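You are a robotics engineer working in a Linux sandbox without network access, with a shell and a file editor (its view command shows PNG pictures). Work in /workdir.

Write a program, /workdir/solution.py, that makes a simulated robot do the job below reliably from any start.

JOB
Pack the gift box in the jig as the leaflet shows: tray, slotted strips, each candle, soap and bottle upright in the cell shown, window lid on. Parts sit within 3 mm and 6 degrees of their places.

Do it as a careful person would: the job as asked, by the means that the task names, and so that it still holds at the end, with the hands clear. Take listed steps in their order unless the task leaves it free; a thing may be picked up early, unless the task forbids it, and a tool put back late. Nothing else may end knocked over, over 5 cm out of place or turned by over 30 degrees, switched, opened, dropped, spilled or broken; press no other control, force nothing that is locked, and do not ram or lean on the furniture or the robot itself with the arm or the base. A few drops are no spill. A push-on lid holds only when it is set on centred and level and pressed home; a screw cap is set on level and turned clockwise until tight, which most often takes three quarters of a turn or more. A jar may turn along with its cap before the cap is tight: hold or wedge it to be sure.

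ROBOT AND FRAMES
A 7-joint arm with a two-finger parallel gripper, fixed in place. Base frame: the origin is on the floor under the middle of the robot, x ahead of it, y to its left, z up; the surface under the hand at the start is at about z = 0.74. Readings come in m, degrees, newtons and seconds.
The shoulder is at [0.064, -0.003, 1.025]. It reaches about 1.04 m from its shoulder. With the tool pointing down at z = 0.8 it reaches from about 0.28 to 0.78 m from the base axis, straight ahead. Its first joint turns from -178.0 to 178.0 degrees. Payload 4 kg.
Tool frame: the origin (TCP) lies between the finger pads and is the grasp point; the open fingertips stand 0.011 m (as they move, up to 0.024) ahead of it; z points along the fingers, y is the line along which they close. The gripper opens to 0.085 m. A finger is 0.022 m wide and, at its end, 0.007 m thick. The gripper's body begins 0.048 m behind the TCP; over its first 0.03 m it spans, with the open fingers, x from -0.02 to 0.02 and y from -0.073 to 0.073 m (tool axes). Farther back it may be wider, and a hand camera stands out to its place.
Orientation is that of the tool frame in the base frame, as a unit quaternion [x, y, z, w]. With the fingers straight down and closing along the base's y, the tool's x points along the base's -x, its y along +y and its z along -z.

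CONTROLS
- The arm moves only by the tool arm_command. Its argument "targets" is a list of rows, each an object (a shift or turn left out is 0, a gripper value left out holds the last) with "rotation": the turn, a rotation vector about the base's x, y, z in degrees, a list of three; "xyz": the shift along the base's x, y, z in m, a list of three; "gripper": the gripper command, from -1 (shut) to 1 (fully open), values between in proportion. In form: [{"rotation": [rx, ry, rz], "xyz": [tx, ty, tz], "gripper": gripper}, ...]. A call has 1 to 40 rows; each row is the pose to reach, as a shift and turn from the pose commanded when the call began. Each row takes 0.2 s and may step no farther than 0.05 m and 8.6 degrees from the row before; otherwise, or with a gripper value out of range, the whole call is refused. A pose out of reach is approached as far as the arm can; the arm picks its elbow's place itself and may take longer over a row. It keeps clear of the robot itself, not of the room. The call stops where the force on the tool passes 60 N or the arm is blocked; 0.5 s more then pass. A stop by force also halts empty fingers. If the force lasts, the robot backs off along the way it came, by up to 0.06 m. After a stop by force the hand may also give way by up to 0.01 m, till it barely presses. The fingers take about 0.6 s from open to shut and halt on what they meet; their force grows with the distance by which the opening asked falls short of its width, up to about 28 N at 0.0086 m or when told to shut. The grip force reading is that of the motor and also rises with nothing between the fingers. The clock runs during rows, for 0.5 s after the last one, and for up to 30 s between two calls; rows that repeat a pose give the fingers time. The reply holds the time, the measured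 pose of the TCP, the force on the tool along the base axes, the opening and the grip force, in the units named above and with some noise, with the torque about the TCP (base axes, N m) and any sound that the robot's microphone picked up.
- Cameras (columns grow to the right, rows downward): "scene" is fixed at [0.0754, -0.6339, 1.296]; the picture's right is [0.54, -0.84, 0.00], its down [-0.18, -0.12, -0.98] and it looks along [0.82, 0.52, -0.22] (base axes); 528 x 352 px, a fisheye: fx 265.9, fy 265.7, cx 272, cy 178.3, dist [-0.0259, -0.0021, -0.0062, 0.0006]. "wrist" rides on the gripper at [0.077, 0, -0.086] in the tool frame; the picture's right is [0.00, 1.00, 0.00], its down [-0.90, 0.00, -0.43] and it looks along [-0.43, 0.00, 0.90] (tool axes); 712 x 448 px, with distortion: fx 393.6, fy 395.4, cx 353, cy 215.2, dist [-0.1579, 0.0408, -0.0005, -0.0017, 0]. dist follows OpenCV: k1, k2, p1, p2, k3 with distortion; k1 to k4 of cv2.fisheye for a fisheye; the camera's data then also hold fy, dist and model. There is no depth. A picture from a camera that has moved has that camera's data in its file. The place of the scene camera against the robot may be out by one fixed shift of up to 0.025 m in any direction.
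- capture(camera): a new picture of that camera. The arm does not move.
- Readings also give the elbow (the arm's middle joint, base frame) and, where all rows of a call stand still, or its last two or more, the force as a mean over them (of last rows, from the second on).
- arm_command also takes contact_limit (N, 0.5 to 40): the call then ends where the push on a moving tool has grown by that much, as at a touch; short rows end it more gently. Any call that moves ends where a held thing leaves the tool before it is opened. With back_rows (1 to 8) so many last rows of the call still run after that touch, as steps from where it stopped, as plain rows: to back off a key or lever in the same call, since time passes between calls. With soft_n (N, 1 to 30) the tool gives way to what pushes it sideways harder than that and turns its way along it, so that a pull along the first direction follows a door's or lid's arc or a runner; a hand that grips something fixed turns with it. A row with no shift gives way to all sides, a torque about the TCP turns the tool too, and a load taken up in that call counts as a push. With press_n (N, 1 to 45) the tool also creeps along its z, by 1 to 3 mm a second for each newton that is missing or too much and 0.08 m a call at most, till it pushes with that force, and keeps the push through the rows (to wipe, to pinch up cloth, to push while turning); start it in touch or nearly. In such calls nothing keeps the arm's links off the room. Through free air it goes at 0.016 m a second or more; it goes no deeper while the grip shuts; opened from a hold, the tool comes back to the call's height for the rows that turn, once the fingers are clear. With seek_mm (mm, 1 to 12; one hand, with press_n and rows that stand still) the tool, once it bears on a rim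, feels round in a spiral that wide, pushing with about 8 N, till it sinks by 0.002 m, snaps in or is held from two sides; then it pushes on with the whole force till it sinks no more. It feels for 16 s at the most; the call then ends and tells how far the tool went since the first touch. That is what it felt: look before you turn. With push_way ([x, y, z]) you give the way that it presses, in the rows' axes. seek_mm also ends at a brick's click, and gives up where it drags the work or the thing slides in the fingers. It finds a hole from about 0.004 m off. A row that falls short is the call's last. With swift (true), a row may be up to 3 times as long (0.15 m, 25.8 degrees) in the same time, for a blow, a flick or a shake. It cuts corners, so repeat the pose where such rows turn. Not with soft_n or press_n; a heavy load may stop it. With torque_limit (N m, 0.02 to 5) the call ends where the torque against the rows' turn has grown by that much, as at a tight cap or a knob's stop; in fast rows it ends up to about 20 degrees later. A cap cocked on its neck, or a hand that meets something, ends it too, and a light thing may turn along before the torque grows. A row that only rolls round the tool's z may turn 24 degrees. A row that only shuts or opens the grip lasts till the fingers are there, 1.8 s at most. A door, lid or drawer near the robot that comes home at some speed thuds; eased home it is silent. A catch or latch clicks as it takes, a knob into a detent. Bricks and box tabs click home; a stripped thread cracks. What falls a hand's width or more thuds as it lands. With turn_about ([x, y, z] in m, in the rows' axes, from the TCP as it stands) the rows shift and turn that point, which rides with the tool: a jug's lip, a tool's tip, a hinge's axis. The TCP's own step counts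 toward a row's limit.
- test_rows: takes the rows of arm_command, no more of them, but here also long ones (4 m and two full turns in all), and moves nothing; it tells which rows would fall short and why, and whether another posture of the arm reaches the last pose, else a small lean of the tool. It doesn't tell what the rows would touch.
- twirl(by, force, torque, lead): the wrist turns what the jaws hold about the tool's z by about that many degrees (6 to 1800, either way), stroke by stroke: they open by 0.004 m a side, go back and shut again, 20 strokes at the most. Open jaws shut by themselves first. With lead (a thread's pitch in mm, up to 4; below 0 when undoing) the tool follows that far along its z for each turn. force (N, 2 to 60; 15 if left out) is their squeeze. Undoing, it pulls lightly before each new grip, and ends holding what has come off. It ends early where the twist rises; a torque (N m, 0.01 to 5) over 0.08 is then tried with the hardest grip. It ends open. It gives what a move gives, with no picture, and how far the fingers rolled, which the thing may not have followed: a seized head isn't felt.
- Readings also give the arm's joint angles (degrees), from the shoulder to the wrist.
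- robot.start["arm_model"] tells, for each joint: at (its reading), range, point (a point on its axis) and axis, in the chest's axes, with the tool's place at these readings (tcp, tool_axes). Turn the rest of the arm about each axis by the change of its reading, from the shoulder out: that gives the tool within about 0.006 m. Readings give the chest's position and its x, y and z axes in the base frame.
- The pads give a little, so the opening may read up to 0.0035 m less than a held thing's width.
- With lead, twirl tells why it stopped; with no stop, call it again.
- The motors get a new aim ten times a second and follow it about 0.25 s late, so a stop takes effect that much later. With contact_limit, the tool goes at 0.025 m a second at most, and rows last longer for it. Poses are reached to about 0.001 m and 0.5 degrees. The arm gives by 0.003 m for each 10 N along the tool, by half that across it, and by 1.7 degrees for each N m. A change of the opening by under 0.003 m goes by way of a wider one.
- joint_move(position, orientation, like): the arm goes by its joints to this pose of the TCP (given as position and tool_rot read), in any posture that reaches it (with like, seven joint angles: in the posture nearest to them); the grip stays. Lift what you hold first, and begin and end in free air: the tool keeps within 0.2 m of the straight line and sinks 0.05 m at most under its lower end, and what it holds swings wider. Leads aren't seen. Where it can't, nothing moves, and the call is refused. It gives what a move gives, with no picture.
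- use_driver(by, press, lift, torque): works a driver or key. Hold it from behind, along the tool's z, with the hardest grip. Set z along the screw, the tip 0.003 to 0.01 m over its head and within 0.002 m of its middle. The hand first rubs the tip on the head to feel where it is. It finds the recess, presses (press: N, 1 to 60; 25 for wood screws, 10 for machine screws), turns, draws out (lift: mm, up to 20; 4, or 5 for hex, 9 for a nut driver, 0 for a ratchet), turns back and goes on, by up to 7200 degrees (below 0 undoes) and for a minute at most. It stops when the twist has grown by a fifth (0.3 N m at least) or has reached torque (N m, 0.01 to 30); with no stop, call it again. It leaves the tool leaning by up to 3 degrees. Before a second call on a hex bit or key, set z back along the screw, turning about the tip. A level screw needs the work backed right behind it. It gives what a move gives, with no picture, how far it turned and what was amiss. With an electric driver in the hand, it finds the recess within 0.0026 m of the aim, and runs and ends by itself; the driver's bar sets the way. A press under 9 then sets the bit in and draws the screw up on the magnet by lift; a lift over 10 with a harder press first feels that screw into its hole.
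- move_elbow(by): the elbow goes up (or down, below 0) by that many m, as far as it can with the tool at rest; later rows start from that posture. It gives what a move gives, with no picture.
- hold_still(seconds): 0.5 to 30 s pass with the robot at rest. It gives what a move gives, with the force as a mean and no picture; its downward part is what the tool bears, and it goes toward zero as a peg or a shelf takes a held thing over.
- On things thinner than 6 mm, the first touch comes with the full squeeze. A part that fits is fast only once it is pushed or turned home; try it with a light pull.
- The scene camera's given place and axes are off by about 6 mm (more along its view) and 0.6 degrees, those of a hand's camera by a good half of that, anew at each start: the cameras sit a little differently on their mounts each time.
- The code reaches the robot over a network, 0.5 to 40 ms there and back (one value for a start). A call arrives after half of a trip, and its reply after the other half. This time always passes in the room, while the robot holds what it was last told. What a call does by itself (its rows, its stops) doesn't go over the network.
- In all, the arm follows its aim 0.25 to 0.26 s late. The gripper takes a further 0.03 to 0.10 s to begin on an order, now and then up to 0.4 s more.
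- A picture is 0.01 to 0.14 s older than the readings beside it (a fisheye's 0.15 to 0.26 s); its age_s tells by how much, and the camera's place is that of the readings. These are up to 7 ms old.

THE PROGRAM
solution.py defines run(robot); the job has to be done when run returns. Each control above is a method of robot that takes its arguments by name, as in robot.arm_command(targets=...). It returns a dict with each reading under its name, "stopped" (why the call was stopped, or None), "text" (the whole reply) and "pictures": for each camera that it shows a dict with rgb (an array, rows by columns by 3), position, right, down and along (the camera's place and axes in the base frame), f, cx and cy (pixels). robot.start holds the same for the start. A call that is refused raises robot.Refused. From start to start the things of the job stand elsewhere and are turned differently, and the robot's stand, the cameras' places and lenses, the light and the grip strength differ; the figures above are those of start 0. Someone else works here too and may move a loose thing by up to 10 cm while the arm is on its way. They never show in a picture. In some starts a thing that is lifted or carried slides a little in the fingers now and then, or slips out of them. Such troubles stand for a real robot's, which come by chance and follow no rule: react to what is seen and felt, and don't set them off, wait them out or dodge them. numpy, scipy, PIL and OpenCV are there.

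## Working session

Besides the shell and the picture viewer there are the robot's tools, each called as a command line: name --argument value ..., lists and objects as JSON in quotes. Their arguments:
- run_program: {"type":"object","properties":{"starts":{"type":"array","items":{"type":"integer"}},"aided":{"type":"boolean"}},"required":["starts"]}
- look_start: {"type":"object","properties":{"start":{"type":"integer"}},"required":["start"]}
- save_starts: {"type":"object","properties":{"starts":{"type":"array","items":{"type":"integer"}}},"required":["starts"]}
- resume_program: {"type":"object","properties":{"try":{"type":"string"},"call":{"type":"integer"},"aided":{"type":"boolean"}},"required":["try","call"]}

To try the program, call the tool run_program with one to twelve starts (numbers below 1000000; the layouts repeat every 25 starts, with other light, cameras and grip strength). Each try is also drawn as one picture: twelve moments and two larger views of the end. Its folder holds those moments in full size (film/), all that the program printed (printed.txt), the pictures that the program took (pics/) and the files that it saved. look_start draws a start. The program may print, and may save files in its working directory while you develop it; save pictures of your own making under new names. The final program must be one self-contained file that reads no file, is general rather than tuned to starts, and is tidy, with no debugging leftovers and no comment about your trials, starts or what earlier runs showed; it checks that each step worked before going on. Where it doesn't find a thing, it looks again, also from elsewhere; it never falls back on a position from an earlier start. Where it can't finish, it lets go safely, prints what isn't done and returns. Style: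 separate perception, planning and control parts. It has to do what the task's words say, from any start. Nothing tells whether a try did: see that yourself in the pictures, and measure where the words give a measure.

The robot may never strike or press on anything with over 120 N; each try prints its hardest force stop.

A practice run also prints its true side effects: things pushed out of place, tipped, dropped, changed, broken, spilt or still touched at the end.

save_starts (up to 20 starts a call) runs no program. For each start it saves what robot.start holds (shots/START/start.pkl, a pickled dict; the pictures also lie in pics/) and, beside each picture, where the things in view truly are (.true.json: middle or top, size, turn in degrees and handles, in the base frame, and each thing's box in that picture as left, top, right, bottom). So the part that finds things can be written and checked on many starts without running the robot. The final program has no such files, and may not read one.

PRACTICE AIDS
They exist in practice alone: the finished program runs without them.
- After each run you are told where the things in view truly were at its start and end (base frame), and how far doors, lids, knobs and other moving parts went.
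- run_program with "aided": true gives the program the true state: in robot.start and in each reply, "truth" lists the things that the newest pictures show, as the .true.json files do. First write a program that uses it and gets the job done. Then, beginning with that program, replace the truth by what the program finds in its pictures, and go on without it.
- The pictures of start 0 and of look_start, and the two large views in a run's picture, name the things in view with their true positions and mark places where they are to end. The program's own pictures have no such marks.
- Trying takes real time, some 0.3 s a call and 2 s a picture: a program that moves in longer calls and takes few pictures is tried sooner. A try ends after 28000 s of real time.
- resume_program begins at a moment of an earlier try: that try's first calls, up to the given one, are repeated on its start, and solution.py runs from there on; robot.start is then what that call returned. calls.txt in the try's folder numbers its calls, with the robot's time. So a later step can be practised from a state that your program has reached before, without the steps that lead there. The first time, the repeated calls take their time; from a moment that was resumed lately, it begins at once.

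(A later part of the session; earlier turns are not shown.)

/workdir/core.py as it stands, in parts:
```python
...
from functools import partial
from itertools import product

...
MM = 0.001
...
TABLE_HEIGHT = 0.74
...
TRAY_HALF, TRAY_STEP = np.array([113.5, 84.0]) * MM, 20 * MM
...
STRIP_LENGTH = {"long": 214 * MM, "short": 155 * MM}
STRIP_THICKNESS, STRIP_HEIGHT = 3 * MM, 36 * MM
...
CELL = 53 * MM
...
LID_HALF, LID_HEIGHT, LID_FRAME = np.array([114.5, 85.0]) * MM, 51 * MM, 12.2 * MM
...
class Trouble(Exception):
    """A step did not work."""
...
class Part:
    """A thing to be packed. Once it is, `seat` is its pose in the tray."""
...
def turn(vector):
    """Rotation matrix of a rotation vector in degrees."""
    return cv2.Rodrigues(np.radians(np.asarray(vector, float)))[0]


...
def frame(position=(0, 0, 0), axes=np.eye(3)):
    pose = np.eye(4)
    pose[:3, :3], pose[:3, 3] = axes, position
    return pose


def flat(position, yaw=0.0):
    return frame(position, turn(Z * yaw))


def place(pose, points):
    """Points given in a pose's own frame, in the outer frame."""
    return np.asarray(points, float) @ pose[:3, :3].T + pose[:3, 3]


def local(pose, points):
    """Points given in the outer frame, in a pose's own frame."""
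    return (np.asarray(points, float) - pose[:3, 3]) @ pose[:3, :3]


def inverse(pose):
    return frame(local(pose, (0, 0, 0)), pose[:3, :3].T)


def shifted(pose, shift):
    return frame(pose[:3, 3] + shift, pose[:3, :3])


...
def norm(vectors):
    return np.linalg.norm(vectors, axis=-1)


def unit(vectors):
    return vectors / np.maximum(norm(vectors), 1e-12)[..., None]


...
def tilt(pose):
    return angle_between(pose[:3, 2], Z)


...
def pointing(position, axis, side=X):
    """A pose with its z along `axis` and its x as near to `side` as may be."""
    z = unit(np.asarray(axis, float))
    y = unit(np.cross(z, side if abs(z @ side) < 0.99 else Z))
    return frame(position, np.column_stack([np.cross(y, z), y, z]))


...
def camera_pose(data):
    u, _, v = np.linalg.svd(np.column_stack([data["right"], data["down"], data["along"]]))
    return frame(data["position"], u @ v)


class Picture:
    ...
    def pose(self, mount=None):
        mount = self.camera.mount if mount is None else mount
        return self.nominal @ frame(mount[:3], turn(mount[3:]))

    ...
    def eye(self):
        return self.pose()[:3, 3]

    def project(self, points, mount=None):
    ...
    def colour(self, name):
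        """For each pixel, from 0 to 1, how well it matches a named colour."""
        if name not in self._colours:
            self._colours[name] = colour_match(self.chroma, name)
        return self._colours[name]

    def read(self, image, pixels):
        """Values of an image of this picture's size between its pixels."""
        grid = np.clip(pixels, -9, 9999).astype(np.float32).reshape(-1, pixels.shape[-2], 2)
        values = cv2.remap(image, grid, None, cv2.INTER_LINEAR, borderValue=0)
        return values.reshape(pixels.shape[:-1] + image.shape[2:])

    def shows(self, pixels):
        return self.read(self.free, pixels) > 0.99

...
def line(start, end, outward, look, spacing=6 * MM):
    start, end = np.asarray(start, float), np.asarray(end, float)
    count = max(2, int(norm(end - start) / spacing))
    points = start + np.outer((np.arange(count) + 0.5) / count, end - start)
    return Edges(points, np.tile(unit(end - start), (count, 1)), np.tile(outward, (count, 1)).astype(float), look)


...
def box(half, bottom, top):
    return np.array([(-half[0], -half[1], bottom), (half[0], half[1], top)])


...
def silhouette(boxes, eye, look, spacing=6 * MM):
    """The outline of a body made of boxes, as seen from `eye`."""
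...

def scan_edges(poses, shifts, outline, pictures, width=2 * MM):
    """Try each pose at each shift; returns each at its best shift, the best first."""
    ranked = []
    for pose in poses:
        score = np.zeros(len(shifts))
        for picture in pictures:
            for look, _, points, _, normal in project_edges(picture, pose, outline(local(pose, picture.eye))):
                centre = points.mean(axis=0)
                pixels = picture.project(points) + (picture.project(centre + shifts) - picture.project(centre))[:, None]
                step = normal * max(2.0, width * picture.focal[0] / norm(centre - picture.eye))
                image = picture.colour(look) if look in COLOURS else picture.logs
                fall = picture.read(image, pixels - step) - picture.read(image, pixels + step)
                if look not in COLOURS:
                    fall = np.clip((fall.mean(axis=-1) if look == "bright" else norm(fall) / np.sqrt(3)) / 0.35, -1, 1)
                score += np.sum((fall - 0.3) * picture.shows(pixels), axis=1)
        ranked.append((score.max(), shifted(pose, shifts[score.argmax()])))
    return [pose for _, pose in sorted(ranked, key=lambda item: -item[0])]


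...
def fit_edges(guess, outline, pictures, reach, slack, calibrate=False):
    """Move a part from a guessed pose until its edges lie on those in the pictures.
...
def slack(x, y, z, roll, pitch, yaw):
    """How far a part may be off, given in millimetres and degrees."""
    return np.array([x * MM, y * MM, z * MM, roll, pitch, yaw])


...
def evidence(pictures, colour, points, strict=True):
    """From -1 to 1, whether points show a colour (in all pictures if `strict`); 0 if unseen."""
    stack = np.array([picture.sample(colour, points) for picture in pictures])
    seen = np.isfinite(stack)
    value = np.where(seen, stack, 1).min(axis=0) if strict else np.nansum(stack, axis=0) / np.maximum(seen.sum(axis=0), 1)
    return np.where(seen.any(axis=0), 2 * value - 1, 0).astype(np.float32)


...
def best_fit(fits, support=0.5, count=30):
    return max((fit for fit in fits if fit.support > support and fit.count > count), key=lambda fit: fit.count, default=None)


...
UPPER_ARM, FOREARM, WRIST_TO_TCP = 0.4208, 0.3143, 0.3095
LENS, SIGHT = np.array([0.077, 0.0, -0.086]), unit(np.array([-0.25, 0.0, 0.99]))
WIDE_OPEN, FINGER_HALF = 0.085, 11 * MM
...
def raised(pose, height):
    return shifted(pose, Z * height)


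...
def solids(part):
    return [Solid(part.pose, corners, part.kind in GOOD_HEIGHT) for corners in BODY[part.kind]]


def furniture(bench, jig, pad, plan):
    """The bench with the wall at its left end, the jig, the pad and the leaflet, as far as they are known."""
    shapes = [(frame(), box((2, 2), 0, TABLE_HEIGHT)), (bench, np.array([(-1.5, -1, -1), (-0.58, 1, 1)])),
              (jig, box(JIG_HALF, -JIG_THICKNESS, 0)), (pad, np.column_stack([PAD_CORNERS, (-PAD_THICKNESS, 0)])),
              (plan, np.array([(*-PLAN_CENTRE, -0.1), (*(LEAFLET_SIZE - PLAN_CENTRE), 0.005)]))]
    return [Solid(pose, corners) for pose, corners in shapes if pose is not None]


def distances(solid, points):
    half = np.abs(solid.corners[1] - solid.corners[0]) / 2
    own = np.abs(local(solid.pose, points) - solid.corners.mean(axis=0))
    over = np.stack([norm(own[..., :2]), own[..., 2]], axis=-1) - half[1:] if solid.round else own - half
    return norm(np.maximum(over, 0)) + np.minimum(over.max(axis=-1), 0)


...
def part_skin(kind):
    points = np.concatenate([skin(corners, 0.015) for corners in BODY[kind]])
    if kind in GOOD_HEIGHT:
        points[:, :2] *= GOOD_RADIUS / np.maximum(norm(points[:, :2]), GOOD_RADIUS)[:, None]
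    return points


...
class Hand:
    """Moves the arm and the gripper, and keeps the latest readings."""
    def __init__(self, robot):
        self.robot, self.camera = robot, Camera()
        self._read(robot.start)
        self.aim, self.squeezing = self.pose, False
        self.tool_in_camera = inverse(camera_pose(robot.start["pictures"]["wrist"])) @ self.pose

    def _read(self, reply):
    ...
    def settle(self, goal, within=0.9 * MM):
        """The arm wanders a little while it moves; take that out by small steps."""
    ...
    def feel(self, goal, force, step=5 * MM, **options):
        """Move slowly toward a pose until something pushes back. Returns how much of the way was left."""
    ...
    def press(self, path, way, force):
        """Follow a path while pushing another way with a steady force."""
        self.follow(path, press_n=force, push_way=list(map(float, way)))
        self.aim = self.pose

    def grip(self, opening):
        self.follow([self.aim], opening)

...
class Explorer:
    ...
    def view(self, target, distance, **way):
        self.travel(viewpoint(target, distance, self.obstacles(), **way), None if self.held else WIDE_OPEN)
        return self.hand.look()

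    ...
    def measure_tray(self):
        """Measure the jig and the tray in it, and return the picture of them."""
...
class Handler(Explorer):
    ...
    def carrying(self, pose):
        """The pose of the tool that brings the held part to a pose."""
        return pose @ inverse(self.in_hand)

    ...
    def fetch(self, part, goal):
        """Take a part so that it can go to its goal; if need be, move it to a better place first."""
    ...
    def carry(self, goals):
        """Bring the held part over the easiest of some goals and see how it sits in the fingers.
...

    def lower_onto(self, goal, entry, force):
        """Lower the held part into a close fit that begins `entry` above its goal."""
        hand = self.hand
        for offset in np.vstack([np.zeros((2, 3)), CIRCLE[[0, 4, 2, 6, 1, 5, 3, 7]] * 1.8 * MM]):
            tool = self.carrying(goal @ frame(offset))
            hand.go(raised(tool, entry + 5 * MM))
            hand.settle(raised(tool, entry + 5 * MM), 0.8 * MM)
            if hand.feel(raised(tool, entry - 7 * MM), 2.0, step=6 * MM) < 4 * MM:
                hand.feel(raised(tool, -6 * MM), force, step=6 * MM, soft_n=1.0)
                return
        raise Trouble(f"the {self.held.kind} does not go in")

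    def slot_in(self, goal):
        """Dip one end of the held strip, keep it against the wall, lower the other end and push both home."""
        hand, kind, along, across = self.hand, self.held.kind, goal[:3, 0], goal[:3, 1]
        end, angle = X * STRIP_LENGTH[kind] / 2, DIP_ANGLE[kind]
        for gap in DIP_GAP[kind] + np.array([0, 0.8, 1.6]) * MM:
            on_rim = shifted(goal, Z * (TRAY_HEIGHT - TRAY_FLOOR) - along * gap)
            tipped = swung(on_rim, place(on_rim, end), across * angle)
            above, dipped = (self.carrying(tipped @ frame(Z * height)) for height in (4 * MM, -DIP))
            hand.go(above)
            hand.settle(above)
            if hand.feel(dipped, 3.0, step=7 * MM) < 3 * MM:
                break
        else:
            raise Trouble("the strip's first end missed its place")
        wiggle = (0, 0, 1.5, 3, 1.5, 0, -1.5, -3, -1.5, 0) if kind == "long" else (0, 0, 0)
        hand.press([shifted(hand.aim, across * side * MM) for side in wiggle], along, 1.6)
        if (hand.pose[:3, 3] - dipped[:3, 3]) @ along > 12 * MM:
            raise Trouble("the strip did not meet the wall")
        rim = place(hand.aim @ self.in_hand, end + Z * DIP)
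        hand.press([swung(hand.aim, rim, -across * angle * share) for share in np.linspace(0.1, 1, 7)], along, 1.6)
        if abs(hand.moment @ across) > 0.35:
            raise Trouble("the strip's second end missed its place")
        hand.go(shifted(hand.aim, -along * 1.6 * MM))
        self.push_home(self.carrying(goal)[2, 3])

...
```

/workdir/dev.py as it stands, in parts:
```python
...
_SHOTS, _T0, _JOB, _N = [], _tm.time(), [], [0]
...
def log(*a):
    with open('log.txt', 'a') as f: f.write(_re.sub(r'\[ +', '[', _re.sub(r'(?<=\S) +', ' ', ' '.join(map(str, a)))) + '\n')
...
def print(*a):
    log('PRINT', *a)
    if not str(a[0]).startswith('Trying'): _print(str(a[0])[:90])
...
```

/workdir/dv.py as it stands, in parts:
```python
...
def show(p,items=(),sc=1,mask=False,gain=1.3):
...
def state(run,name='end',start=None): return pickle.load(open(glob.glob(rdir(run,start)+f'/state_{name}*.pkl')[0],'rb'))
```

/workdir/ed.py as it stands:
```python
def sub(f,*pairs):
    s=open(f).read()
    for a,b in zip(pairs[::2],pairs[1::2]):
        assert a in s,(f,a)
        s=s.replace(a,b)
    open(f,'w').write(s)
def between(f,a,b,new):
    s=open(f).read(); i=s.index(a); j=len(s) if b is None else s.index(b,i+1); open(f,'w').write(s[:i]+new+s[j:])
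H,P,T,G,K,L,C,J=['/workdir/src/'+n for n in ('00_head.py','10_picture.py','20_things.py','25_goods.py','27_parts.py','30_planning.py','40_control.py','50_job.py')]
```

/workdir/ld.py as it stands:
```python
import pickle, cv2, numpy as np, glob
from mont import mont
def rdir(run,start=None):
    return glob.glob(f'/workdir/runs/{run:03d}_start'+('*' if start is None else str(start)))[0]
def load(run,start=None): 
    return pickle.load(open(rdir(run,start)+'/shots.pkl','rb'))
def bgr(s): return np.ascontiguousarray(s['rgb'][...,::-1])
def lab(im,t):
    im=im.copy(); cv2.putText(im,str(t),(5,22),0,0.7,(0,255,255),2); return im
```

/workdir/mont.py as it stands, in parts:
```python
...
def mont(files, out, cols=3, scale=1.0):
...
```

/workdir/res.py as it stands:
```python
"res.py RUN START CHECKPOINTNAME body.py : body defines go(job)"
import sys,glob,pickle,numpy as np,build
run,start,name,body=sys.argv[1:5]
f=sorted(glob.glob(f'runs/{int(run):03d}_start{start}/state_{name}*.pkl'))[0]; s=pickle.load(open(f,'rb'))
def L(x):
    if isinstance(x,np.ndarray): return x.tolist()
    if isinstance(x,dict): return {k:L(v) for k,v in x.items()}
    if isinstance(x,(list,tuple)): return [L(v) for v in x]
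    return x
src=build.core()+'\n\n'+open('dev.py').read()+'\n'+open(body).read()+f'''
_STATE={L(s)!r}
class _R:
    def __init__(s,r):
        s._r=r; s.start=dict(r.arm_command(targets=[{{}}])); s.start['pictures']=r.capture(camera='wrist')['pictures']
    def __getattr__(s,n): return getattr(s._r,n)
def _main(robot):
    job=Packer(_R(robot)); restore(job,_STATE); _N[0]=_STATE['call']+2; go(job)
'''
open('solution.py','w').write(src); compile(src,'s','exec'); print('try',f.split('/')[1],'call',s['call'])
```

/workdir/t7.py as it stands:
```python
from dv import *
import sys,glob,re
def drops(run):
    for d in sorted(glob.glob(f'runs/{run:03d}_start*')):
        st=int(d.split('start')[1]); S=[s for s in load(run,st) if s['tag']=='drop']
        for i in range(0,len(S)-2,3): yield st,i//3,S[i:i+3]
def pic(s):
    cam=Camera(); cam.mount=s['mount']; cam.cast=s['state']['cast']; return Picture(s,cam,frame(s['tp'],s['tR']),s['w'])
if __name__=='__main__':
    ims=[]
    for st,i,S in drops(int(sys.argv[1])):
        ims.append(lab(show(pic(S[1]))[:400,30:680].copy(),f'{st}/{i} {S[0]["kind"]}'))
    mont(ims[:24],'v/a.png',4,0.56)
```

```bash
cd /workdir && sed -n '/^OFF/,$p' runs/028_start2/log.txt | grep -v 'settle\|relax' | cut -c1-200
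```

```text
OFF (0, 0, 0)
#473 t631 n3 e[1.8 0.8 1.6] 0.1 p[2. 1.2 124. ] F[-0.4 -0.5 0.6] M[0.02 -0.01 0. ] w18.4 
#476 t634 feel n2 e[-1.1 0. 0.3] 0.1 p[5.1 0.5 112.7] F[-0.1 -0.5 -0.1] M[0.01 0.01 0.02] w18.4 
DOWN 12.5
#477 t635 feel n4 e[-0.6 0.7 -1. ] 0.1 p[4.8 1.2 129.1] F[-0.4 -0.4 0.9] M[-0.03 0.02 -0.01] w18.4 
OFF (2, 0, 0)
#478 t636 n1 e[-0.7 0.2 0.8] 0.1 p[2.6 0.6 124.3] F[0.4 -0.8 1.4] M[0.02 0.01 0.01] w18.4 
#481 t638 feel n2 e[0.2 -0.2 -6.5] 0.2 p[3. 0.2 119.7] F[0.6 -0.1 0. ] M[0. -0.05 0.04] w18.4 STOP row 2: touch 
#482 t657 n2 e[-1.4 -2.2 23.1] 0.7 p[0.4 -2. 96.7] F[-7.3 -1.4 -8.7] M[0.05 -0.21 0.07] w18.4 
SEEK ['the tool went since the first touch: [-0.003, 0.0024, -0.0016]'] None
DOWN -3.5
#483 t659 feel n7 e[9.4 0.9 6.9] 0.9 p[-10. -1. 123.] F[-0.6 0.8 1. ] M[0.01 -0.01 0.03] w18.4 
OFF (0, 2, 0)
#485 t661 n2 e[1. 0.2 -0.5] 0.5 p[3.2 -1.4 125.9] F[-0.2 0.4 1.2] M[-0.01 -0.03 0.01] w18.4 
#487 t662 feel n3 e[2.1 1.3 -8.2] 0.4 p[3.4 -0.3 121.7] F[0.4 0.1 0.8] M[0.02 0.02 0.04] w18.4 STOP row 3: touch 
#488 t669 n2 e[-2.7 1.2 25. ] 1.0 p[1.8 0.8 96.6] F[0.1 -0.7 -1. ] M[-0.1 0.02 0.01] w18.4 STOP row 2: it sank and bears again, or is held from two sides; the commanded pose is now the measured one 
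SEEK ['the tool went since the first touch: [0.0006, 0.0021, -0.022]', 'stopped in row 2: it sank and bears again, or is held from two sides; the commanded pose is now the measured one'] stopped in ro
DOWN -3.6
#489 t670 feel n7 e[-0. 0.4 0.2] 0.6 p[1.8 1.2 128. ] F[-0.1 -0.1 0.1] M[-0.03 0.01 0.05] w18.4 
OFF (-2, -2, 0)
#490 t671 n1 e[0.2 -1.4 -0.5] 0.4 p[6. 1.1 125.7] F[0.9 0.3 0.2] M[-0. -0.02 0. ] w18.4 
#492 t673 feel n2 e[0.5 1.1 -5.3] 0.3 p[6.5 3.5 118.5] F[-0.5 -0.4 0.2] M[0.05 -0.01 -0. ] w18.4 STOP row 2: touch 
#493 t680 n2 e[0. -2.9 22.9] 0.5 p[2.5 0.5 96. ] F[0.1 -1.7 -0.5] M[-0.03 0.1 -0.01] w18.4 STOP row 2: it sank and bears again, or is held from two sides; the commanded pose is now the measured one 
SEEK ['the tool went since the first touch: [-0.0031, 0.0041, -0.0222]', 'stopped in row 2: it sank and bears again, or is held from two sides; the commanded pose is now the measured one'] stopped in 
DOWN -4.2
#494 t682 feel n7 e[0.5 0.1 0.2] 0.9 p[2. 0.6 128.1] F[0.2 -0.6 1.1] M[-0.03 0.02 -0.03] w18.4 
OFF (2, -2, 0)
#495 t682 n1 e[0.5 -0.5 0.2] 0.3 p[1.6 1.9 125.1] F[0.8 0.3 -0.2] M[-0. -0.05 0.01] w18.4 
#496 t684 feel n2 e[0.5 -0. -3.3] 0.2 p[2.2 2.4 116.5] F[0.3 0.4 -1. ] M[0.05 -0.04 0.08] w18.4 STOP row 2: touch 
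DOWN 16.3
#497 t685 feel n3 e[-0.4 -0.2 -0.8] 0.2 p[2.7 2.2 128.9] F[-0.3 -0.1 1. ] M[-0. -0.01 0.01] w18.4 
OFF (-3, 1, 0)
#498 t685 n1 e[-0.9 0.3 -0.2] 0.3 p[8. -0.2 125.3] F[-1. 0. 0.1] M[-0. -0.01 0.01] w18.4 
#501 t688 feel n3 e[0.4 0.4 -4.5] 0.4 p[7.5 -0.2 117.7] F[0.3 -1. -0.4] M[0. 0. -0.02] w18.4 STOP row 3: touch 
#502 t693 n2 e[-5.4 -1.9 10.7] 2.1 p[10.9 -2. 106.2] F[0.1 -0.4 -2.2] M[0.01 0.06 0. ] w18.4 STOP row 2: it sank and bears again, or is held from two sides; the commanded pose is now the measured one 
SEEK ['the tool went since the first touch: [-0.002, -0.0036, -0.0114]', 'stopped in row 2: it sank and bears again, or is held from two sides; the commanded pose is now the measured one'] stopped in 
DOWN 6.0
#503 t695 feel n5 e[-0. 0.4 0. ] 0.2 p[10.9 -1.6 128.2] F[-0. 0.5 0.7] M[-0. -0.02 0.01] w18.4 
OFF (0, 0, 0.7)
#504 t696 n1 e[-0.6 0.6 1. ] 0.3 p[4.5 1.1 124.1] F[-0.1 0.5 1.3] M[0.02 0.01 0.03] w18.4 
#509 t700 feel n2 e[1.9 -0.4 -9.7] 0.2 p[3.9 0.1 123.1] F[-0.5 -0. 0.6] M[0.01 -0.01 -0.01] w18.4 STOP row 2: touch 
#510 t704 n2 e[-3.6 0.4 27.5] 1.2 p[2.6 0.5 95.4] F[0.7 -0.6 -0.7] M[-0.07 -0.06 -0.02] w18.4 STOP row 2: it sank and bears again, or is held from two sides; the commanded pose is now the measured one
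SEEK ['the tool went since the first touch: [-0.0007, 0.0, -0.0203]', 'stopped in row 2: it sank and bears again, or is held from two sides; the commanded pose is now the measured one'] stopped in row
DOWN -4.8
#511 t706 feel n7 e[-0.1 0.4 0.3] 0.2 p[2.6 0.9 127.9] F[0.2 0.4 1. ] M[0.01 0.02 0. ] w18.4 
OFF (1, 1, -0.7)
#512 t707 n1 e[0.3 -0. -0.2] 0.1 p[2.8 -0.6 125.5] F[0.1 0.1 0.2] M[0.01 -0.01 0.01] w18.4 
#513 t708 feel n3 e[0.5 -0.6 1.3] 0.1 p[2.4 -1.2 112. ] F[0.4 0.1 0.2] M[-0.02 -0.03 0.04] w18.4 
DOWN 11.8
#514 t710 feel n4 e[-0.3 -0. 1.3] 0.2 p[3.2 -0.6 126.9] F[-0.5 -0.4 0.4] M[-0.01 0.01 -0.01] w18.4 
CHECKPOINT end 514 real 271
```

```bash
cd /workdir && python3 - <<'E'
from ed import *
between(J,'    def lower_onto(','    def slot_in(','''    def lower_onto(self, goal, entry, force):
        """Lower the held tray or lid into a close fit that begins `entry` above its goal.

        Where a side catches, the torque tells which one, and the part is slid off that edge.
        """
        hand, tool = self.hand, self.carrying(goal)
        half, sense = (LID_HALF, 1) if self.held is self.lid else (TRAY_HALF, -1)
        hand.go(raised(tool, entry + 5 * MM))
        hand.settle(raised(tool, entry + 5 * MM), 0.8 * MM)
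        if hand.feel(raised(tool, entry - 8 * MM), 2.0, step=6 * MM) > 16 * MM:
            raise Trouble(f"something lies under the {self.held.kind}")
        for _ in range(7):
            if hand.pose[2, 3] > tool[2, 3] + entry - 6 * MM:
                hand.press([hand.aim] * 4, -Z, 3.5)
            if hand.pose[2, 3] < tool[2, 3] + entry - 6 * MM:
                hand.feel(raised(hand.aim, tool[2, 3] - 5 * MM - hand.aim[2, 3]), force, step=6 * MM, soft_n=1.0)
                return
            share = local(goal, hand.bearing_point(goal[2, 3] + entry))[:2] / half
            step = goal[:3, :2] @ (sense * np.sign(share) * (np.abs(share) > 0.75 * np.abs(share).max())) * 0.6 * MM
            if norm((hand.pose[:3, 3] + 3 * step - tool[:3, 3])[:2]) > 6 * MM:
                break
            hand.press([shifted(hand.aim, k * step) for k in (1, 2, 3, 3)], -Z, 2.0)
        raise Trouble(f"the {self.held.kind} does not go in")

''')
sub(C,'''    def grip(self, opening):''','''    def bearing_point(self, height):
        """Where, at a given height, the thing that the hand presses down is borne."""
        lever = np.cross(self.force, self.moment) / max(self.force @ self.force, 1.0)
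        return self.pose[:3, 3] + lever + self.force * (height - self.pose[2, 3] - lever[2]) / max(self.force[2], 1.0)

    def grip(self, opening):''',
'''        self.tool_in_camera = inverse(camera_pose(robot.start["pictures"]["wrist"])) @ self.pose
''','''        self.tool_in_camera = inverse(frame(LENS, self.pose[:3, :3].T @ camera_pose(robot.start["pictures"]["wrist"])[:3, :3]))
''')
sub(L,'np.array([0.077, 0.0, -0.086])','np.array([0.0768, 0.0, -0.0857])')
E
cat > exp/lid.py <<'E'
_bp=Hand.bearing_point
def _b(self,h):
    r=_bp(self,h); log('   BEAR',(local(_JOB[0].jig,r)*1000).round(0)); return r
Hand.bearing_point=_b
def go(job):
    hand=job.hand; job.view(job.jig[:3,3],.2)
    seat=frame(Z*TRAY_STEP); job.measure_tray()
    job.fetch(job.lid,job.tray.pose@seat); goal=job.carry([job.tray.pose@seat])[0]; entry=.02
    for off in [(0,0,0),(3,0,0),(0,3,0),(-2.5,-2.5,0),(2.5,-2.5,0),(-3,1,0),(0,2,.7),(2,1,-.7)]:
        g=goal@flat((off[0]*MM,off[1]*MM,0),off[2]); log('OFF',off); tool=job.carrying(g)
        try: job.lower_onto(g,entry,10.)
        except Trouble: pass
        log('DOWN',((hand.pose[2,3]-tool[2,3])*1000).round(1))
        hand.feel(raised(hand.aim,tool[2,3]+entry+8*MM-hand.aim[2,3]),10,soft_n=1.); hand.aim=hand.pose
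E
python3 res.py 26 2 s24 exp/lid.py
```

```text
try 026_start2 call 444
```

resume_program --try "026_start2" --call 444

```text
start 2: the program ran to its end; ended at 724 s after 105 calls; force stops 0; side effects: gift lid is still touched; picture: runs/029_start2/film.png
truly, at the start (base frame, m): kraft tray middle [0.768, -0.137, 0.766], turned -90.0 degrees; long strip middle [0.602, 0.525, 0.762], turned -93.0 degrees; long strip middle [0.635, 0.523, 0.762], turned -93.0 degrees; short strip middle [0.503, 0.529, 0.762], turned -93.0 degrees; short strip middle [0.536, 0.528, 0.762], turned -93.0 degrees; short strip middle [0.569, 0.526, 0.762], turned -93.0 degrees; green candle middle [0.566, -0.154, 0.772], turned 89.0 degrees; oil bottle middle [0.57, -0.102, 0.776], turned -90.0 degrees; pink soap middle [0.493, 0.074, 0.767], turned 123.0 degrees; green candle middle [0.488, -0.273, 0.772], turned -90.0 degrees; oil bottle middle [0.513, 0.168, 0.77], turned -19.0 degrees; pink soap middle [0.749, -0.324, 0.767], turned 64.0 degrees; green candle middle [0.533, -0.334, 0.766], turned 85.0 degrees; oil bottle middle [0.608, -0.327, 0.77], turned -155.0 degrees; pink soap middle [0.504, 0.013, 0.771], turned -56.0 degrees; green candle middle [0.502, -0.166, 0.772], turned -117.0 degrees
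truly, at the end (base frame, m): kraft tray middle [0.679, 0.187, 0.774], turned -90.0 degrees; long strip middle [0.653, 0.187, 0.776], turned -90.0 degrees; long strip middle [0.706, 0.187, 0.776], turned -90.0 degrees; short strip middle [0.679, 0.133, 0.776], turned -180.0 degrees; short strip middle [0.68, 0.187, 0.776], turned 180.0 degrees; short strip middle [0.68, 0.24, 0.776], turned -180.0 degrees; green candle middle [0.627, 0.106, 0.784], turned 120.0 degrees; oil bottle middle [0.679, 0.106, 0.788], turned -75.0 degrees; pink soap middle [0.732, 0.106, 0.785], turned 123.0 degrees; green candle middle [0.679, 0.16, 0.784], turned -1.0 degrees; oil bottle middle [0.679, 0.265, 0.788], turned -19.0 degrees; pink soap middle [0.626, 0.159, 0.785], turned 93.0 degrees; green candle middle [0.627, 0.267, 0.784], turned 145.0 degrees; oil bottle middle [0.732, 0.16, 0.788], turned -109.0 degrees; pink soap middle [0.679, 0.213, 0.785], turned -42.0 degrees; green candle middle [0.732, 0.213, 0.784], turned -131.0 degrees
```

```bash
cd /workdir && sed -n '/^OFF/,$p' runs/029_start2/log.txt | grep -v 'settle\|relax\|lower_onto n\| feel n' | sed 's/^#[0-9]* t[0-9]* lower_onto>//; s/e\[[^]]*\] [0-9.]* //; s/ w18.*STOP.*/ STOP/; s/ w1[78].*//' | cut -c1-120
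```

```text
OFF (0, 0, 0)
feel n3 p[5.6 0.3 112.5] F[-0.5 0.4 -0.2] M[0.03 0.05 0.03]
feel n3 p[5.3 1.1 97.8] F[0.8 -0.3 -3.3] M[0.14 -0.06 0.06]
DOWN -1.8
OFF (3, 0, 0)
feel n3 p[0.7 -0.1 120.5] F[0.2 0.1 0.4] M[0. 0. 0.]
press n4 p[0.1 0.4 116.3] F[1.7 -0.2 -3.4] M[0.06 -0.28 0.07]
   BEAR [101. -17. 40.]
press n4 p[1.7 0. 115.3] F[0.2 -0.2 0.7] M[-0.02 0.02 0.04]
press n4 p[1.7 0.1 109.4] F[-0.7 0.7 -0. ] M[-0.01 -0.01 0.03]
feel n3 p[3.1 1.1 97.6] F[-1.4 -1.2 -3.7] M[0.03 0.28 0.01]
DOWN -2.0
OFF (0, 3, 0)
feel n3 p[3.6 -1.2 120.6] F[0.3 -0.5 0.7] M[-0.03 -0.01 -0.02]
press n4 p[3.6 -0.9 118.7] F[2. -0.4 -2.6] M[-0.19 0.13 -0.08]
   BEAR [2. 69. 40.]
press n4 p[4.3 0.9 116.6] F[0.3 -1.2 0.9] M[-0.02 -0.01 0.02]
press n4 p[4.1 0.9 109.9] F[0.3 0.7 1.2] M[0.01 -0.02 0.03]
feel n3 p[4. 1.1 97.6] F[0.9 -0.7 -2.5] M[0.05 0.08 -0.03]
DOWN -2.0
OFF (-2.5, -2.5, 0)
feel n3 p[7. 2.5 119.5] F[0.1 0.2 -0.8] M[0.02 -0.06 -0.04]
press n4 p[7. 2.5 119.4] F[0.8 -0.1 -2.9] M[0.12 -0.1 -0.03]
   BEAR [47. -29. 40.]
press n4 p[8.9 0. 118.9] F[-0.4 -0.4 -0.4] M[-0.09 0.14 -0.01]
press n4 p[9.5 0. 117.8] F[-1.3 0.3 -2.6] M[0.02 0.31 -0.04]
   BEAR [-180. -29. 40.]
press n4 p[6.6 0.4 117.9] F[0.7 0.2 -0.7] M[-0.01 0.16 -0.03]
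press n4 p[7.2 0.4 116.9] F[0.5 -0.7 -2.6] M[0.06 0.27 0. ]
   BEAR [-91. -2. 40.]
press n4 p[4.7 -0.1 116.6] F[-0.4 0.2 0.8] M[-0.02 -0. 0.04]
press n4 p[5.2 0. 109.6] F[-0.4 -0.3 -0.2] M[-0.04 0.01 0.05]
feel n3 p[3.7 0.9 97.4] F[1.7 -0.3 -4.4] M[0.05 -0.15 0.04]
DOWN -2.2
OFF (2.5, -2.5, 0)
feel n3 p[2.1 2.1 119.5] F[0.5 0.1 -0.4] M[-0.04 -0.08 0.01]
press n4 p[2. 3.1 119.2] F[0.9 0.2 -2.5] M[0.01 -0.06 0.02]
   BEAR [40. -8. 40.]
press n4 p[3.8 3. 118.9] F[0.7 0.5 -1.9] M[0.12 -0.02 0.05]
press n4 p[4.1 2.8 117.9] F[0.7 0.4 -0.9] M[0.17 -0.01 -0.04]
   BEAR [94. -137. 40.]
press n4 p[3.6 1.5 113.1] F[-1.5 -0.1 0.8] M[0.01 -0. 0.01]
feel n4 p[3.4 1.3 97.3] F[0.5 -0.6 -3.6] M[0.01 -0.05 0.04]
DOWN -2.3
OFF (-3, 1, 0)
feel n3 p[7.4 -1.2 119.7] F[-0.1 0.9 0.8] M[0. 0. -0.01]
press n4 p[7.7 -1.1 119.3] F[0.5 -1.8 -4.1] M[0.04 0.06 0.03]
   BEAR [-6. 24. 40.]
press n4 p[7.9 0. 119. ] F[-0.2 -0.8 -2.1] M[-0.01 0.16 -0.06]
press n4 p[7.8 0.5 118.1] F[0.1 -1.9 -3.7] M[0.02 0.24 -0.01]
   BEAR [-57. 39. 40.]
press n4 p[6.1 1.8 118. ] F[-0.2 -1.6 -2.3] M[0.09 0.16 -0.04]
press n4 p[5.8 1.8 117.3] F[-1.3 0.1 -1.9] M[0.1 0.22 0.02]
   BEAR [-210. -38. 40.]
press n4 p[3.5 1.8 115.4] F[-0.4 -0.6 0.8] M[-0.04 -0.04 0.04]
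press n4 p[3.4 1.8 108.4] F[0.1 -1. 0.3] M[-0. -0.05 0.03]
feel n3 p[3.5 2.1 97.2] F[0.9 -1.5 -2.1] M[0.08 -0.09 0.07]
DOWN -2.4
OFF (0, 2, 0.7)
feel n3 p[5.4 -0.3 119.3] F[-0. -0.1 0.2] M[0. -0.03 -0.02]
press n4 p[5.6 -0.3 118.8] F[-0.3 -1.5 -2.3] M[-0.06 0.01 -0.07]
   BEAR [-39. 78. 40.]
press n4 p[5.8 0.8 118.3] F[-0. -1.4 -2.6] M[-0.05 0.14 -0.08]
press n4 p[6. 1.1 117.2] F[-0.3 1. -2.7] M[0.06 0.3 0.08]
   BEAR [-131. -61. 40.]
press n4 p[4. 0.9 116.2] F[-1. 0.7 0.7] M[-0.02 -0.09 0.07]
press n4 p[3.7 1.2 110.5] F[-1.1 -0.2 0.3] M[-0. -0.1 0.08]
feel n3 p[3.6 1.3 97.2] F[0.4 -2.4 -3.2] M[0.07 -0.06 0.07]
DOWN -2.4
OFF (2, 1, -0.7)
feel n3 p[2.1 0.1 119.9] F[0.1 0.4 0.1] M[-0.01 0.03 -0. ]
press n4 p[1.9 0.4 118.6] F[-0.4 -1.1 -2.4] M[-0.07 -0.16 0.03]
   BEAR [35. 57. 40.]
press n4 p[1.8 0.8 118.5] F[0.5 -3.7 -2.7] M[-0.02 -0.22 -0.03]
press n4 p[2. 1.1 118.4] F[1. -2.3 -2.6] M[-0. -0.13 -0.05]
   BEAR [39. 79. 40.]
press n4 p[1.4 2.1 118.3] F[0.8 -3.7 -2.7] M[0.17 -0.18 -0.05]
press n4 p[3. 3.1 116.1] F[-1.1 -2.2 0.9] M[0.13 -0.14 -0.26]
   BEAR [-135. 39. 94.]
press n4 p[1.9 3.3 114.2] F[-1.6 -1.6 -1.6] M[0.17 -0.1 -0.1 ]
press n4 p[1.1 3.2 110.6] F[-2.3 -0.3 -1.8] M[0.08 -0.29 -0.12]
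feel n3 p[1.8 3.1 99.6] F[-3.1 -5. -7.3] M[0.07 0.16 -0.16]
DOWN -0.4
CHECKPOINT end 549 real 283
```

```bash
cd /workdir && python3 -c "
import cv2; print(cv2.__version__, cv2.createLineSegmentDetector())" && python3 t7.py 24 && cat data.py mont.py | head -50
```

```text
4.12.0 < cv2.LineSegmentDetector 0x7f9ddaa58c10>
from ld import *
import os
def survey(k):
    if k==0: return load(10,25)
    if k in(3,5): return load(8,k)
    return load(9 if k<15 else 10,k)
def truth(S):
    T={}
    for s in S:
        for t in s['truth']: T[(t['name'],tuple(t['centre']))]=t
    return list(T.values())
import sys, cv2, numpy as np
def mont(files, out, cols=3, scale=1.0):
    ims=[cv2.imread(f) if isinstance(f,str) else f for f in files]
    ims=[cv2.resize(i,None,fx=scale,fy=scale,interpolation=cv2.INTER_AREA if scale<1 else cv2.INTER_CUBIC) for i in ims]
    h=max(i.shape[0] for i in ims); w=max(i.shape[1] for i in ims)
    rows=(len(ims)+cols-1)//cols
    M=np.zeros((rows*h,cols*w,3),np.uint8)
    for k,i in enumerate(ims):
        M[k//cols*h:k//cols*h+i.shape[0],k%cols*w:k%cols*w+i.shape[1]]=i
    cv2.imwrite(out,M)
if __name__=='__main__':
    mont(sys.argv[4:],sys.argv[1],int(sys.argv[2]),float(sys.argv[3]))
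```

View /workdir/v/a.png

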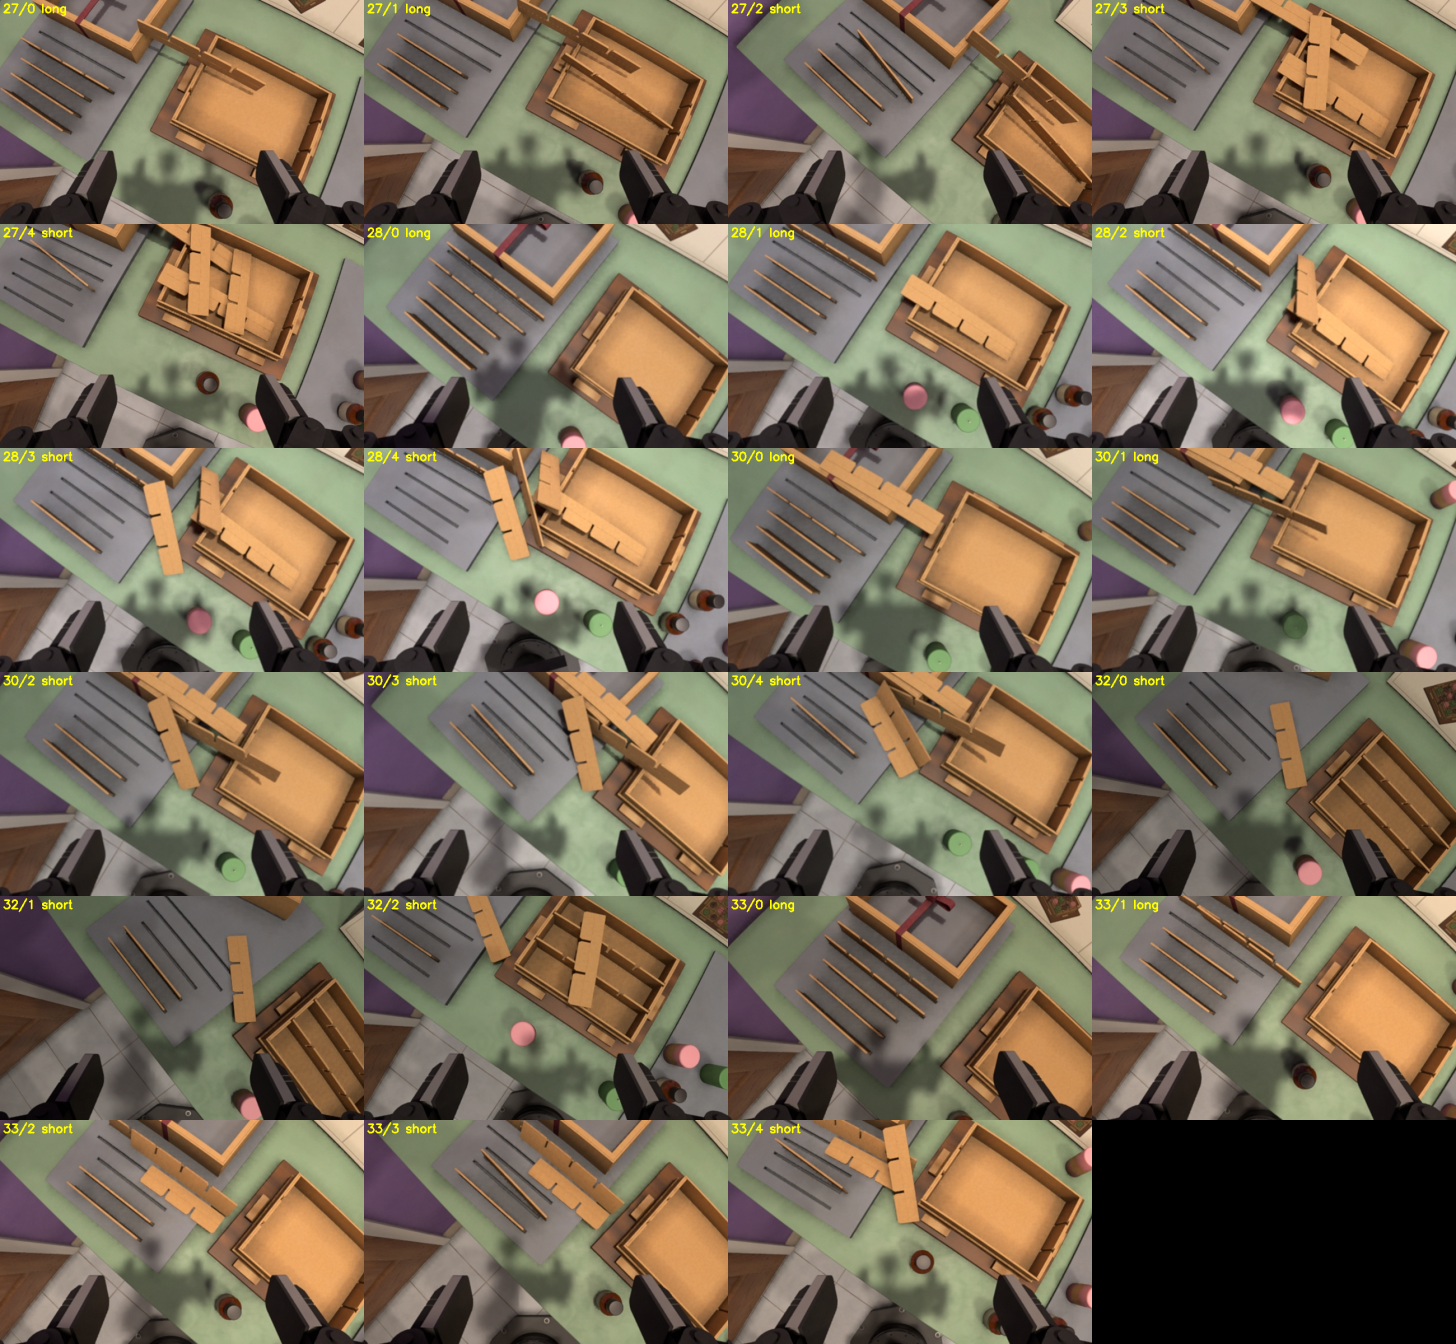

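```bash
cd /workdir && cat > src/26_tumbled.py <<'E'
# ======================================================================================
# Perception: parts that have fallen, in any pose
# ======================================================================================

SLOTS = {"long": ((-CELL, 0.0, CELL), 0.75), "short": ((-CELL / 2, CELL / 2), 0.25)}


def straight_edges(picture):
    """For each straight edge beside something brown, the rays to its two ends."""
    detector = cv2.createLineSegmentDetector()
    images = np.clip((picture.logs.mean(axis=2) - 2.4) * 80, 0, 255), picture.colour("brown") * 255
    found = [detector.detect(image.astype(np.uint8))[0] for image in images]
    ends = np.concatenate([np.zeros((0, 2, 2))] + [lines.reshape(-1, 2, 2) for lines in found if lines is not None])
    ends = ends[norm(ends[:, 1] - ends[:, 0]) > 24]
    if not len(ends):
        return np.zeros((0, 2, 3))
    beside = ends.mean(axis=1)[:, None] + (unit(ends[:, 1] - ends[:, 0])[:, ::-1] * (1, -1))[:, None] * [[-2], [2]]
    ends = ends[picture.read(picture.colour("brown"), beside).max(axis=1) > 0.5]
    return picture.rays(ends).reshape(-1, 2, 3)


def contrast(pictures, starts, ends):
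    """From 0 to 1, how clearly lines in space show as edges in the pictures."""
    points = starts[:, None] + (ends - starts)[:, None] * np.linspace(0.05, 0.95, 8)[:, None]
    total = 0
    for picture in pictures:
        pixels = picture.project(points)
        step = 1.5 * (unit(pixels[:, -1] - pixels[:, 0])[:, ::-1] * (1, -1))[:, None]
        fall = norm(picture.read(picture.logs, pixels + step) - picture.read(picture.logs, pixels - step))
        total = total + np.where(picture.shows(pixels), np.minimum(fall / 0.3, 1), 0.4).mean(axis=1)
    return total / len(pictures)


def stereo_lines(pictures):
    """The two ends of each straight edge that pairs up between pictures."""
    lines = []
    for (first, rays), (second, others) in permutations([(picture, straight_edges(picture)) for picture in pictures], 2):
        planes = unit(np.cross(others[:, 0], others[:, 1]))
        slant = np.einsum("aek,bk->abe", rays, planes)
        depth = (planes @ (second.eye - first.eye))[:, None] / np.where(np.abs(slant) < 0.05, np.nan, slant)
        ends = first.eye + depth[..., None] * rays[:, None]
        middle = unit(ends.mean(axis=2) - second.eye)
        overlap = np.sum(middle * unit(others.sum(axis=1)), axis=2) > np.sum(others[:, 0] * others[:, 1], axis=1)
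        lines.append(ends[overlap & np.all(np.abs(ends[..., 2] - TABLE_HEIGHT - 0.07) < 0.072, axis=2)])
    lines = np.concatenate(lines)
    return lines[contrast(pictures, lines[:, 0], lines[:, 1]) > 0.55] if len(lines) else lines


def loose_strip_outline(kind):
    half = np.array([STRIP_LENGTH[kind], STRIP_THICKNESS]) / 2

    def outline(eye):
        edges = silhouette([box(half, 0, STRIP_HEIGHT)], eye, "any", 5 * MM)
        face = np.sign(eye[1]) * half[1]
        if abs(eye[1]) > 0.3 * norm(eye):
            return edges
        return edges + [line((-half[0], face, z), (half[0], face, z), np.sign(face) * Y, "any", 5 * MM)
                        for z in [STRIP_HEIGHT * (eye[2] > 0)]]
    return outline


def depth_in(obstacles, points):
    """How deep each point lies in the obstacles; below 0 if it is clear of them."""
    return -np.min([distances(solid, points) for solid in obstacles], axis=0)


def strip_guesses(kind, pictures, obstacles):
    """Poses in which both long edges of a strip would lie on edges in the pictures."""
    lines = stereo_lines(pictures)
    lines = lines[depth_in(obstacles, lines.mean(axis=1)) < 0.5 * MM]
    if not len(lines):
        return []
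    along = unit(lines[:, 1] - lines[:, 0])
    side = unit(np.cross(along, Z))
    rolls = np.radians(np.arange(0, 360, 5))[:, None]
    ups = np.cos(rolls) * side[:, None] + np.sin(rolls) * np.cross(along, side)[:, None]
    opposite = lines[:, None] + STRIP_HEIGHT * ups[:, :, None]
    score = np.array([contrast(pictures, *opposite[:, k].swapaxes(0, 1)) for k in range(len(rolls))]).T
    face = lines.mean(axis=1)[:, None, None] + STRIP_HEIGHT * ups[:, :, None] * [[0.15], [0.5], [0.85]]
    score += contrast(pictures, lines[:, 0], lines[:, 1])[:, None] + 0.5 * evidence(pictures, "brown", face.reshape(len(lines), -1, 3), strict=False).reshape(face.shape[:3]).mean(axis=2)
    score[depth_in(obstacles, face).max(axis=2) > 0.5 * MM] = 0
    guesses = []
    for index, roll in zip(*np.unravel_index(np.argsort(-score, axis=None)[:4000], score.shape)):
        pose = pointing(lines[index].mean(axis=0), ups[index, roll], along[index])
        rails = place(pose, [0 * Z, STRIP_HEIGHT * Z, 0.03 * X + STRIP_HEIGHT * Z / 2])
        if len(guesses) < 60 and not any(np.all(np.abs(local(other, rails) - STRIP_HEIGHT * Z / 2) < (0.09, 3.5 * MM, 0.021)) for other in guesses):
            guesses.append(pose)
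    return guesses


def find_strip(kind, pictures, obstacles):
    """The pose of a strip that lies anywhere in sight, but not within known things, or None."""
    outline, body = loose_strip_outline(kind), part_skin(kind) * (1, 0, 1)
    slides = np.arange(-0.09, 0.091, 0.003)
    ranked = [rank for pose in strip_guesses(kind, pictures, obstacles)
              for rank in rank_edges([pose], np.outer(slides, pose[:3, 0]), outline, pictures)]
    fits = [fit_edges(pose, outline, pictures, 4 * MM, slack(6, 3, 3, 6, 2, 2)) for _, pose in sorted(ranked, key=lambda rank: -rank[0])[:15]]
    depths = [depth_in(obstacles, place(fit.pose, body)) for fit in fits]
    fit = best_fit([fit for fit, depth in zip(fits, depths) if np.median(depth) < 0 and -6 * MM < np.percentile(depth, 97) < 3 * MM or -6 * MM < depth.max() < 0], support=0.5)
    if fit is None:
        return None
    return max([fit.pose, fit.pose @ frame(Z * STRIP_HEIGHT, turn(X * 180))], key=lambda pose: slot_contrast(kind, pose, pictures))


def ridge(picture, points, side):
    """How much a thin line along some points stands out from what lies beside it; 0 if it is out of sight."""
    pixels = picture.project(points[:, None] + np.arange(-4, 4.1, 0.5)[:, None] * MM * side)
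    values = np.log(picture.read(picture.rgb, pixels) + 5)
    return norm(values[:, 5:-5] - (values[:, :-10] + values[:, 10:]) / 2).max(axis=1).mean() * picture.shows(pixels).all()


def slot_contrast(kind, pose, pictures):
    """How clearly a strip's slots show where they would be in this pose."""
    places, share = SLOTS[kind]
    heights = np.outer(share * STRIP_HEIGHT + np.arange(-6, 7, 2) * MM, Z)
    return sum(ridge(picture, place(pose, x * X + heights), pose[:3, 0]) for picture in pictures for x in places)


E
python3 - <<'E'
from ed import *
sub(H,'from itertools import product','from itertools import permutations, product')
sub(P,'''def scan_edges(poses, shifts, outline, pictures, width=2 * MM):
    """Try each pose at each shift; returns each at its best shift, the best first."""''','''def rank_edges(poses, shifts, outline, pictures, width=2 * MM):
    """Try each pose at each shift; returns each at its best shift, with its score."""''',
'''    return [pose for _, pose in sorted(ranked, key=lambda item: -item[0])]
''','''    return ranked


def scan_edges(*arguments):
    """Poses at their best shifts, the best first."""
    return [pose for _, pose in sorted(rank_edges(*arguments), key=lambda rank: -rank[0])]
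''')
E
cat > t10.py <<'E'
from t7 import *
def known(state):
    parts=[Part(*p) for p in [state['tray'],state['lid']]+state['strips']+state['goods'] if p]
    return parts,furniture(state['bench'],state['jig'],state['pad'],state['plan'])+[s for p in parts if not p.lost for s in solids(p)]
if __name__=='__main__':
  ims=[]; prev=None
  for st,i,S in drops(int(sys.argv[1])):
    if sys.argv[2:] and f'{st}/{i}' not in sys.argv[2:] and str(st) not in sys.argv[2:]: continue
    P=[pic(s) for s in S]; kind=S[0]['kind']; parts,obs=known(S[0]['state'])
    if i==0: prev=[]
    obs+=[s for p in prev or [] for s in solids(p)]
    t=time.time(); pose=find_strip(kind,P,obs); t=time.time()-t
    T=[x for s in S for x in s['truth'] if x['name']==kind+' strip']
    im=show(P[1],[(pose,loose_strip_outline(kind))] if pose is not None else [])
    if pose is None: print(st,i,kind,'NONE',round(t,1))
    else:
        p=Part(kind,pose); x=min(T,key=lambda x:norm(p.middle-x['centre'])); print(st,i,kind,((p.middle-x['centre'])*1000).round(1),'tilt',round(tilt(pose)),x['tilt'],round(t,1))
        if norm(p.middle-x['centre'])<.005 and prev is not None: prev.append(p)
    ims.append(lab(im[:330,130:600].copy(),f'{st}/{i} {kind}'))
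  mont(ims[:24],'v/a.png',4,0.75)
E
python3 t10.py 24
```

```text
27 0 long [ 2.1  0.4 -5.6] tilt 7 5 3.6
27 1 long [ 2.2 -0.  -5.6] tilt 7 5 3.3
27 2 short [ 3.5 -1.2  0.3] tilt 10 0 3.1
27 3 short [-75.7 -43.8   0.3] tilt 179 95 2.4
27 4 short [-87.1  19.6  12.9] tilt 175 104 2.5
28 0 long [-0.8  1.1  1.1] tilt 0 0 4.2
28 1 long [-14.7 -58.2  -8. ] tilt 173 90 2.8
28 2 short [102.3  47.7  13. ] tilt 166 0 2.9
28 3 short [  14.9 -130.6    3.3] tilt 3 111 2.8
28 4 short [  61.7 -106.1   -7.2] tilt 174 24 2.7
30 0 long [139.1 -91.   48.1] tilt 78 90 2.5
30 1 long [-0.7 -1.1 -0.9] tilt 17 17 2.9
30 2 short [ 109.8 -153.4   14.5] tilt 178 61 2.8
30 3 short [-1.5 -0.5 -1.2] tilt 0 0 2.4
30 4 short [-0.5 -0.8 -1.2] tilt 32 31 2.8
32 0 short [-0.3 -0.9 -1.2] tilt 86 90 3.1
32 1 short [ 0.1 -1.1 -0.2] tilt 94 90 2.9
32 2 short [-70.3 -18.1  -4.2] tilt 10 90 3.9
33 0 long [26.6 18.6 23.4] tilt 5 0 5.0
33 1 long [-1.5  1.3 -0. ] tilt 0 0 4.0
33 2 short [ 6.3 85.4 27.6] tilt 6 90 3.6
33 3 short [-1.1  1.  -0.1] tilt 0 0 3.9
33 4 short [  75.2 -126.7   -8.1] tilt 139 77 3.0
```

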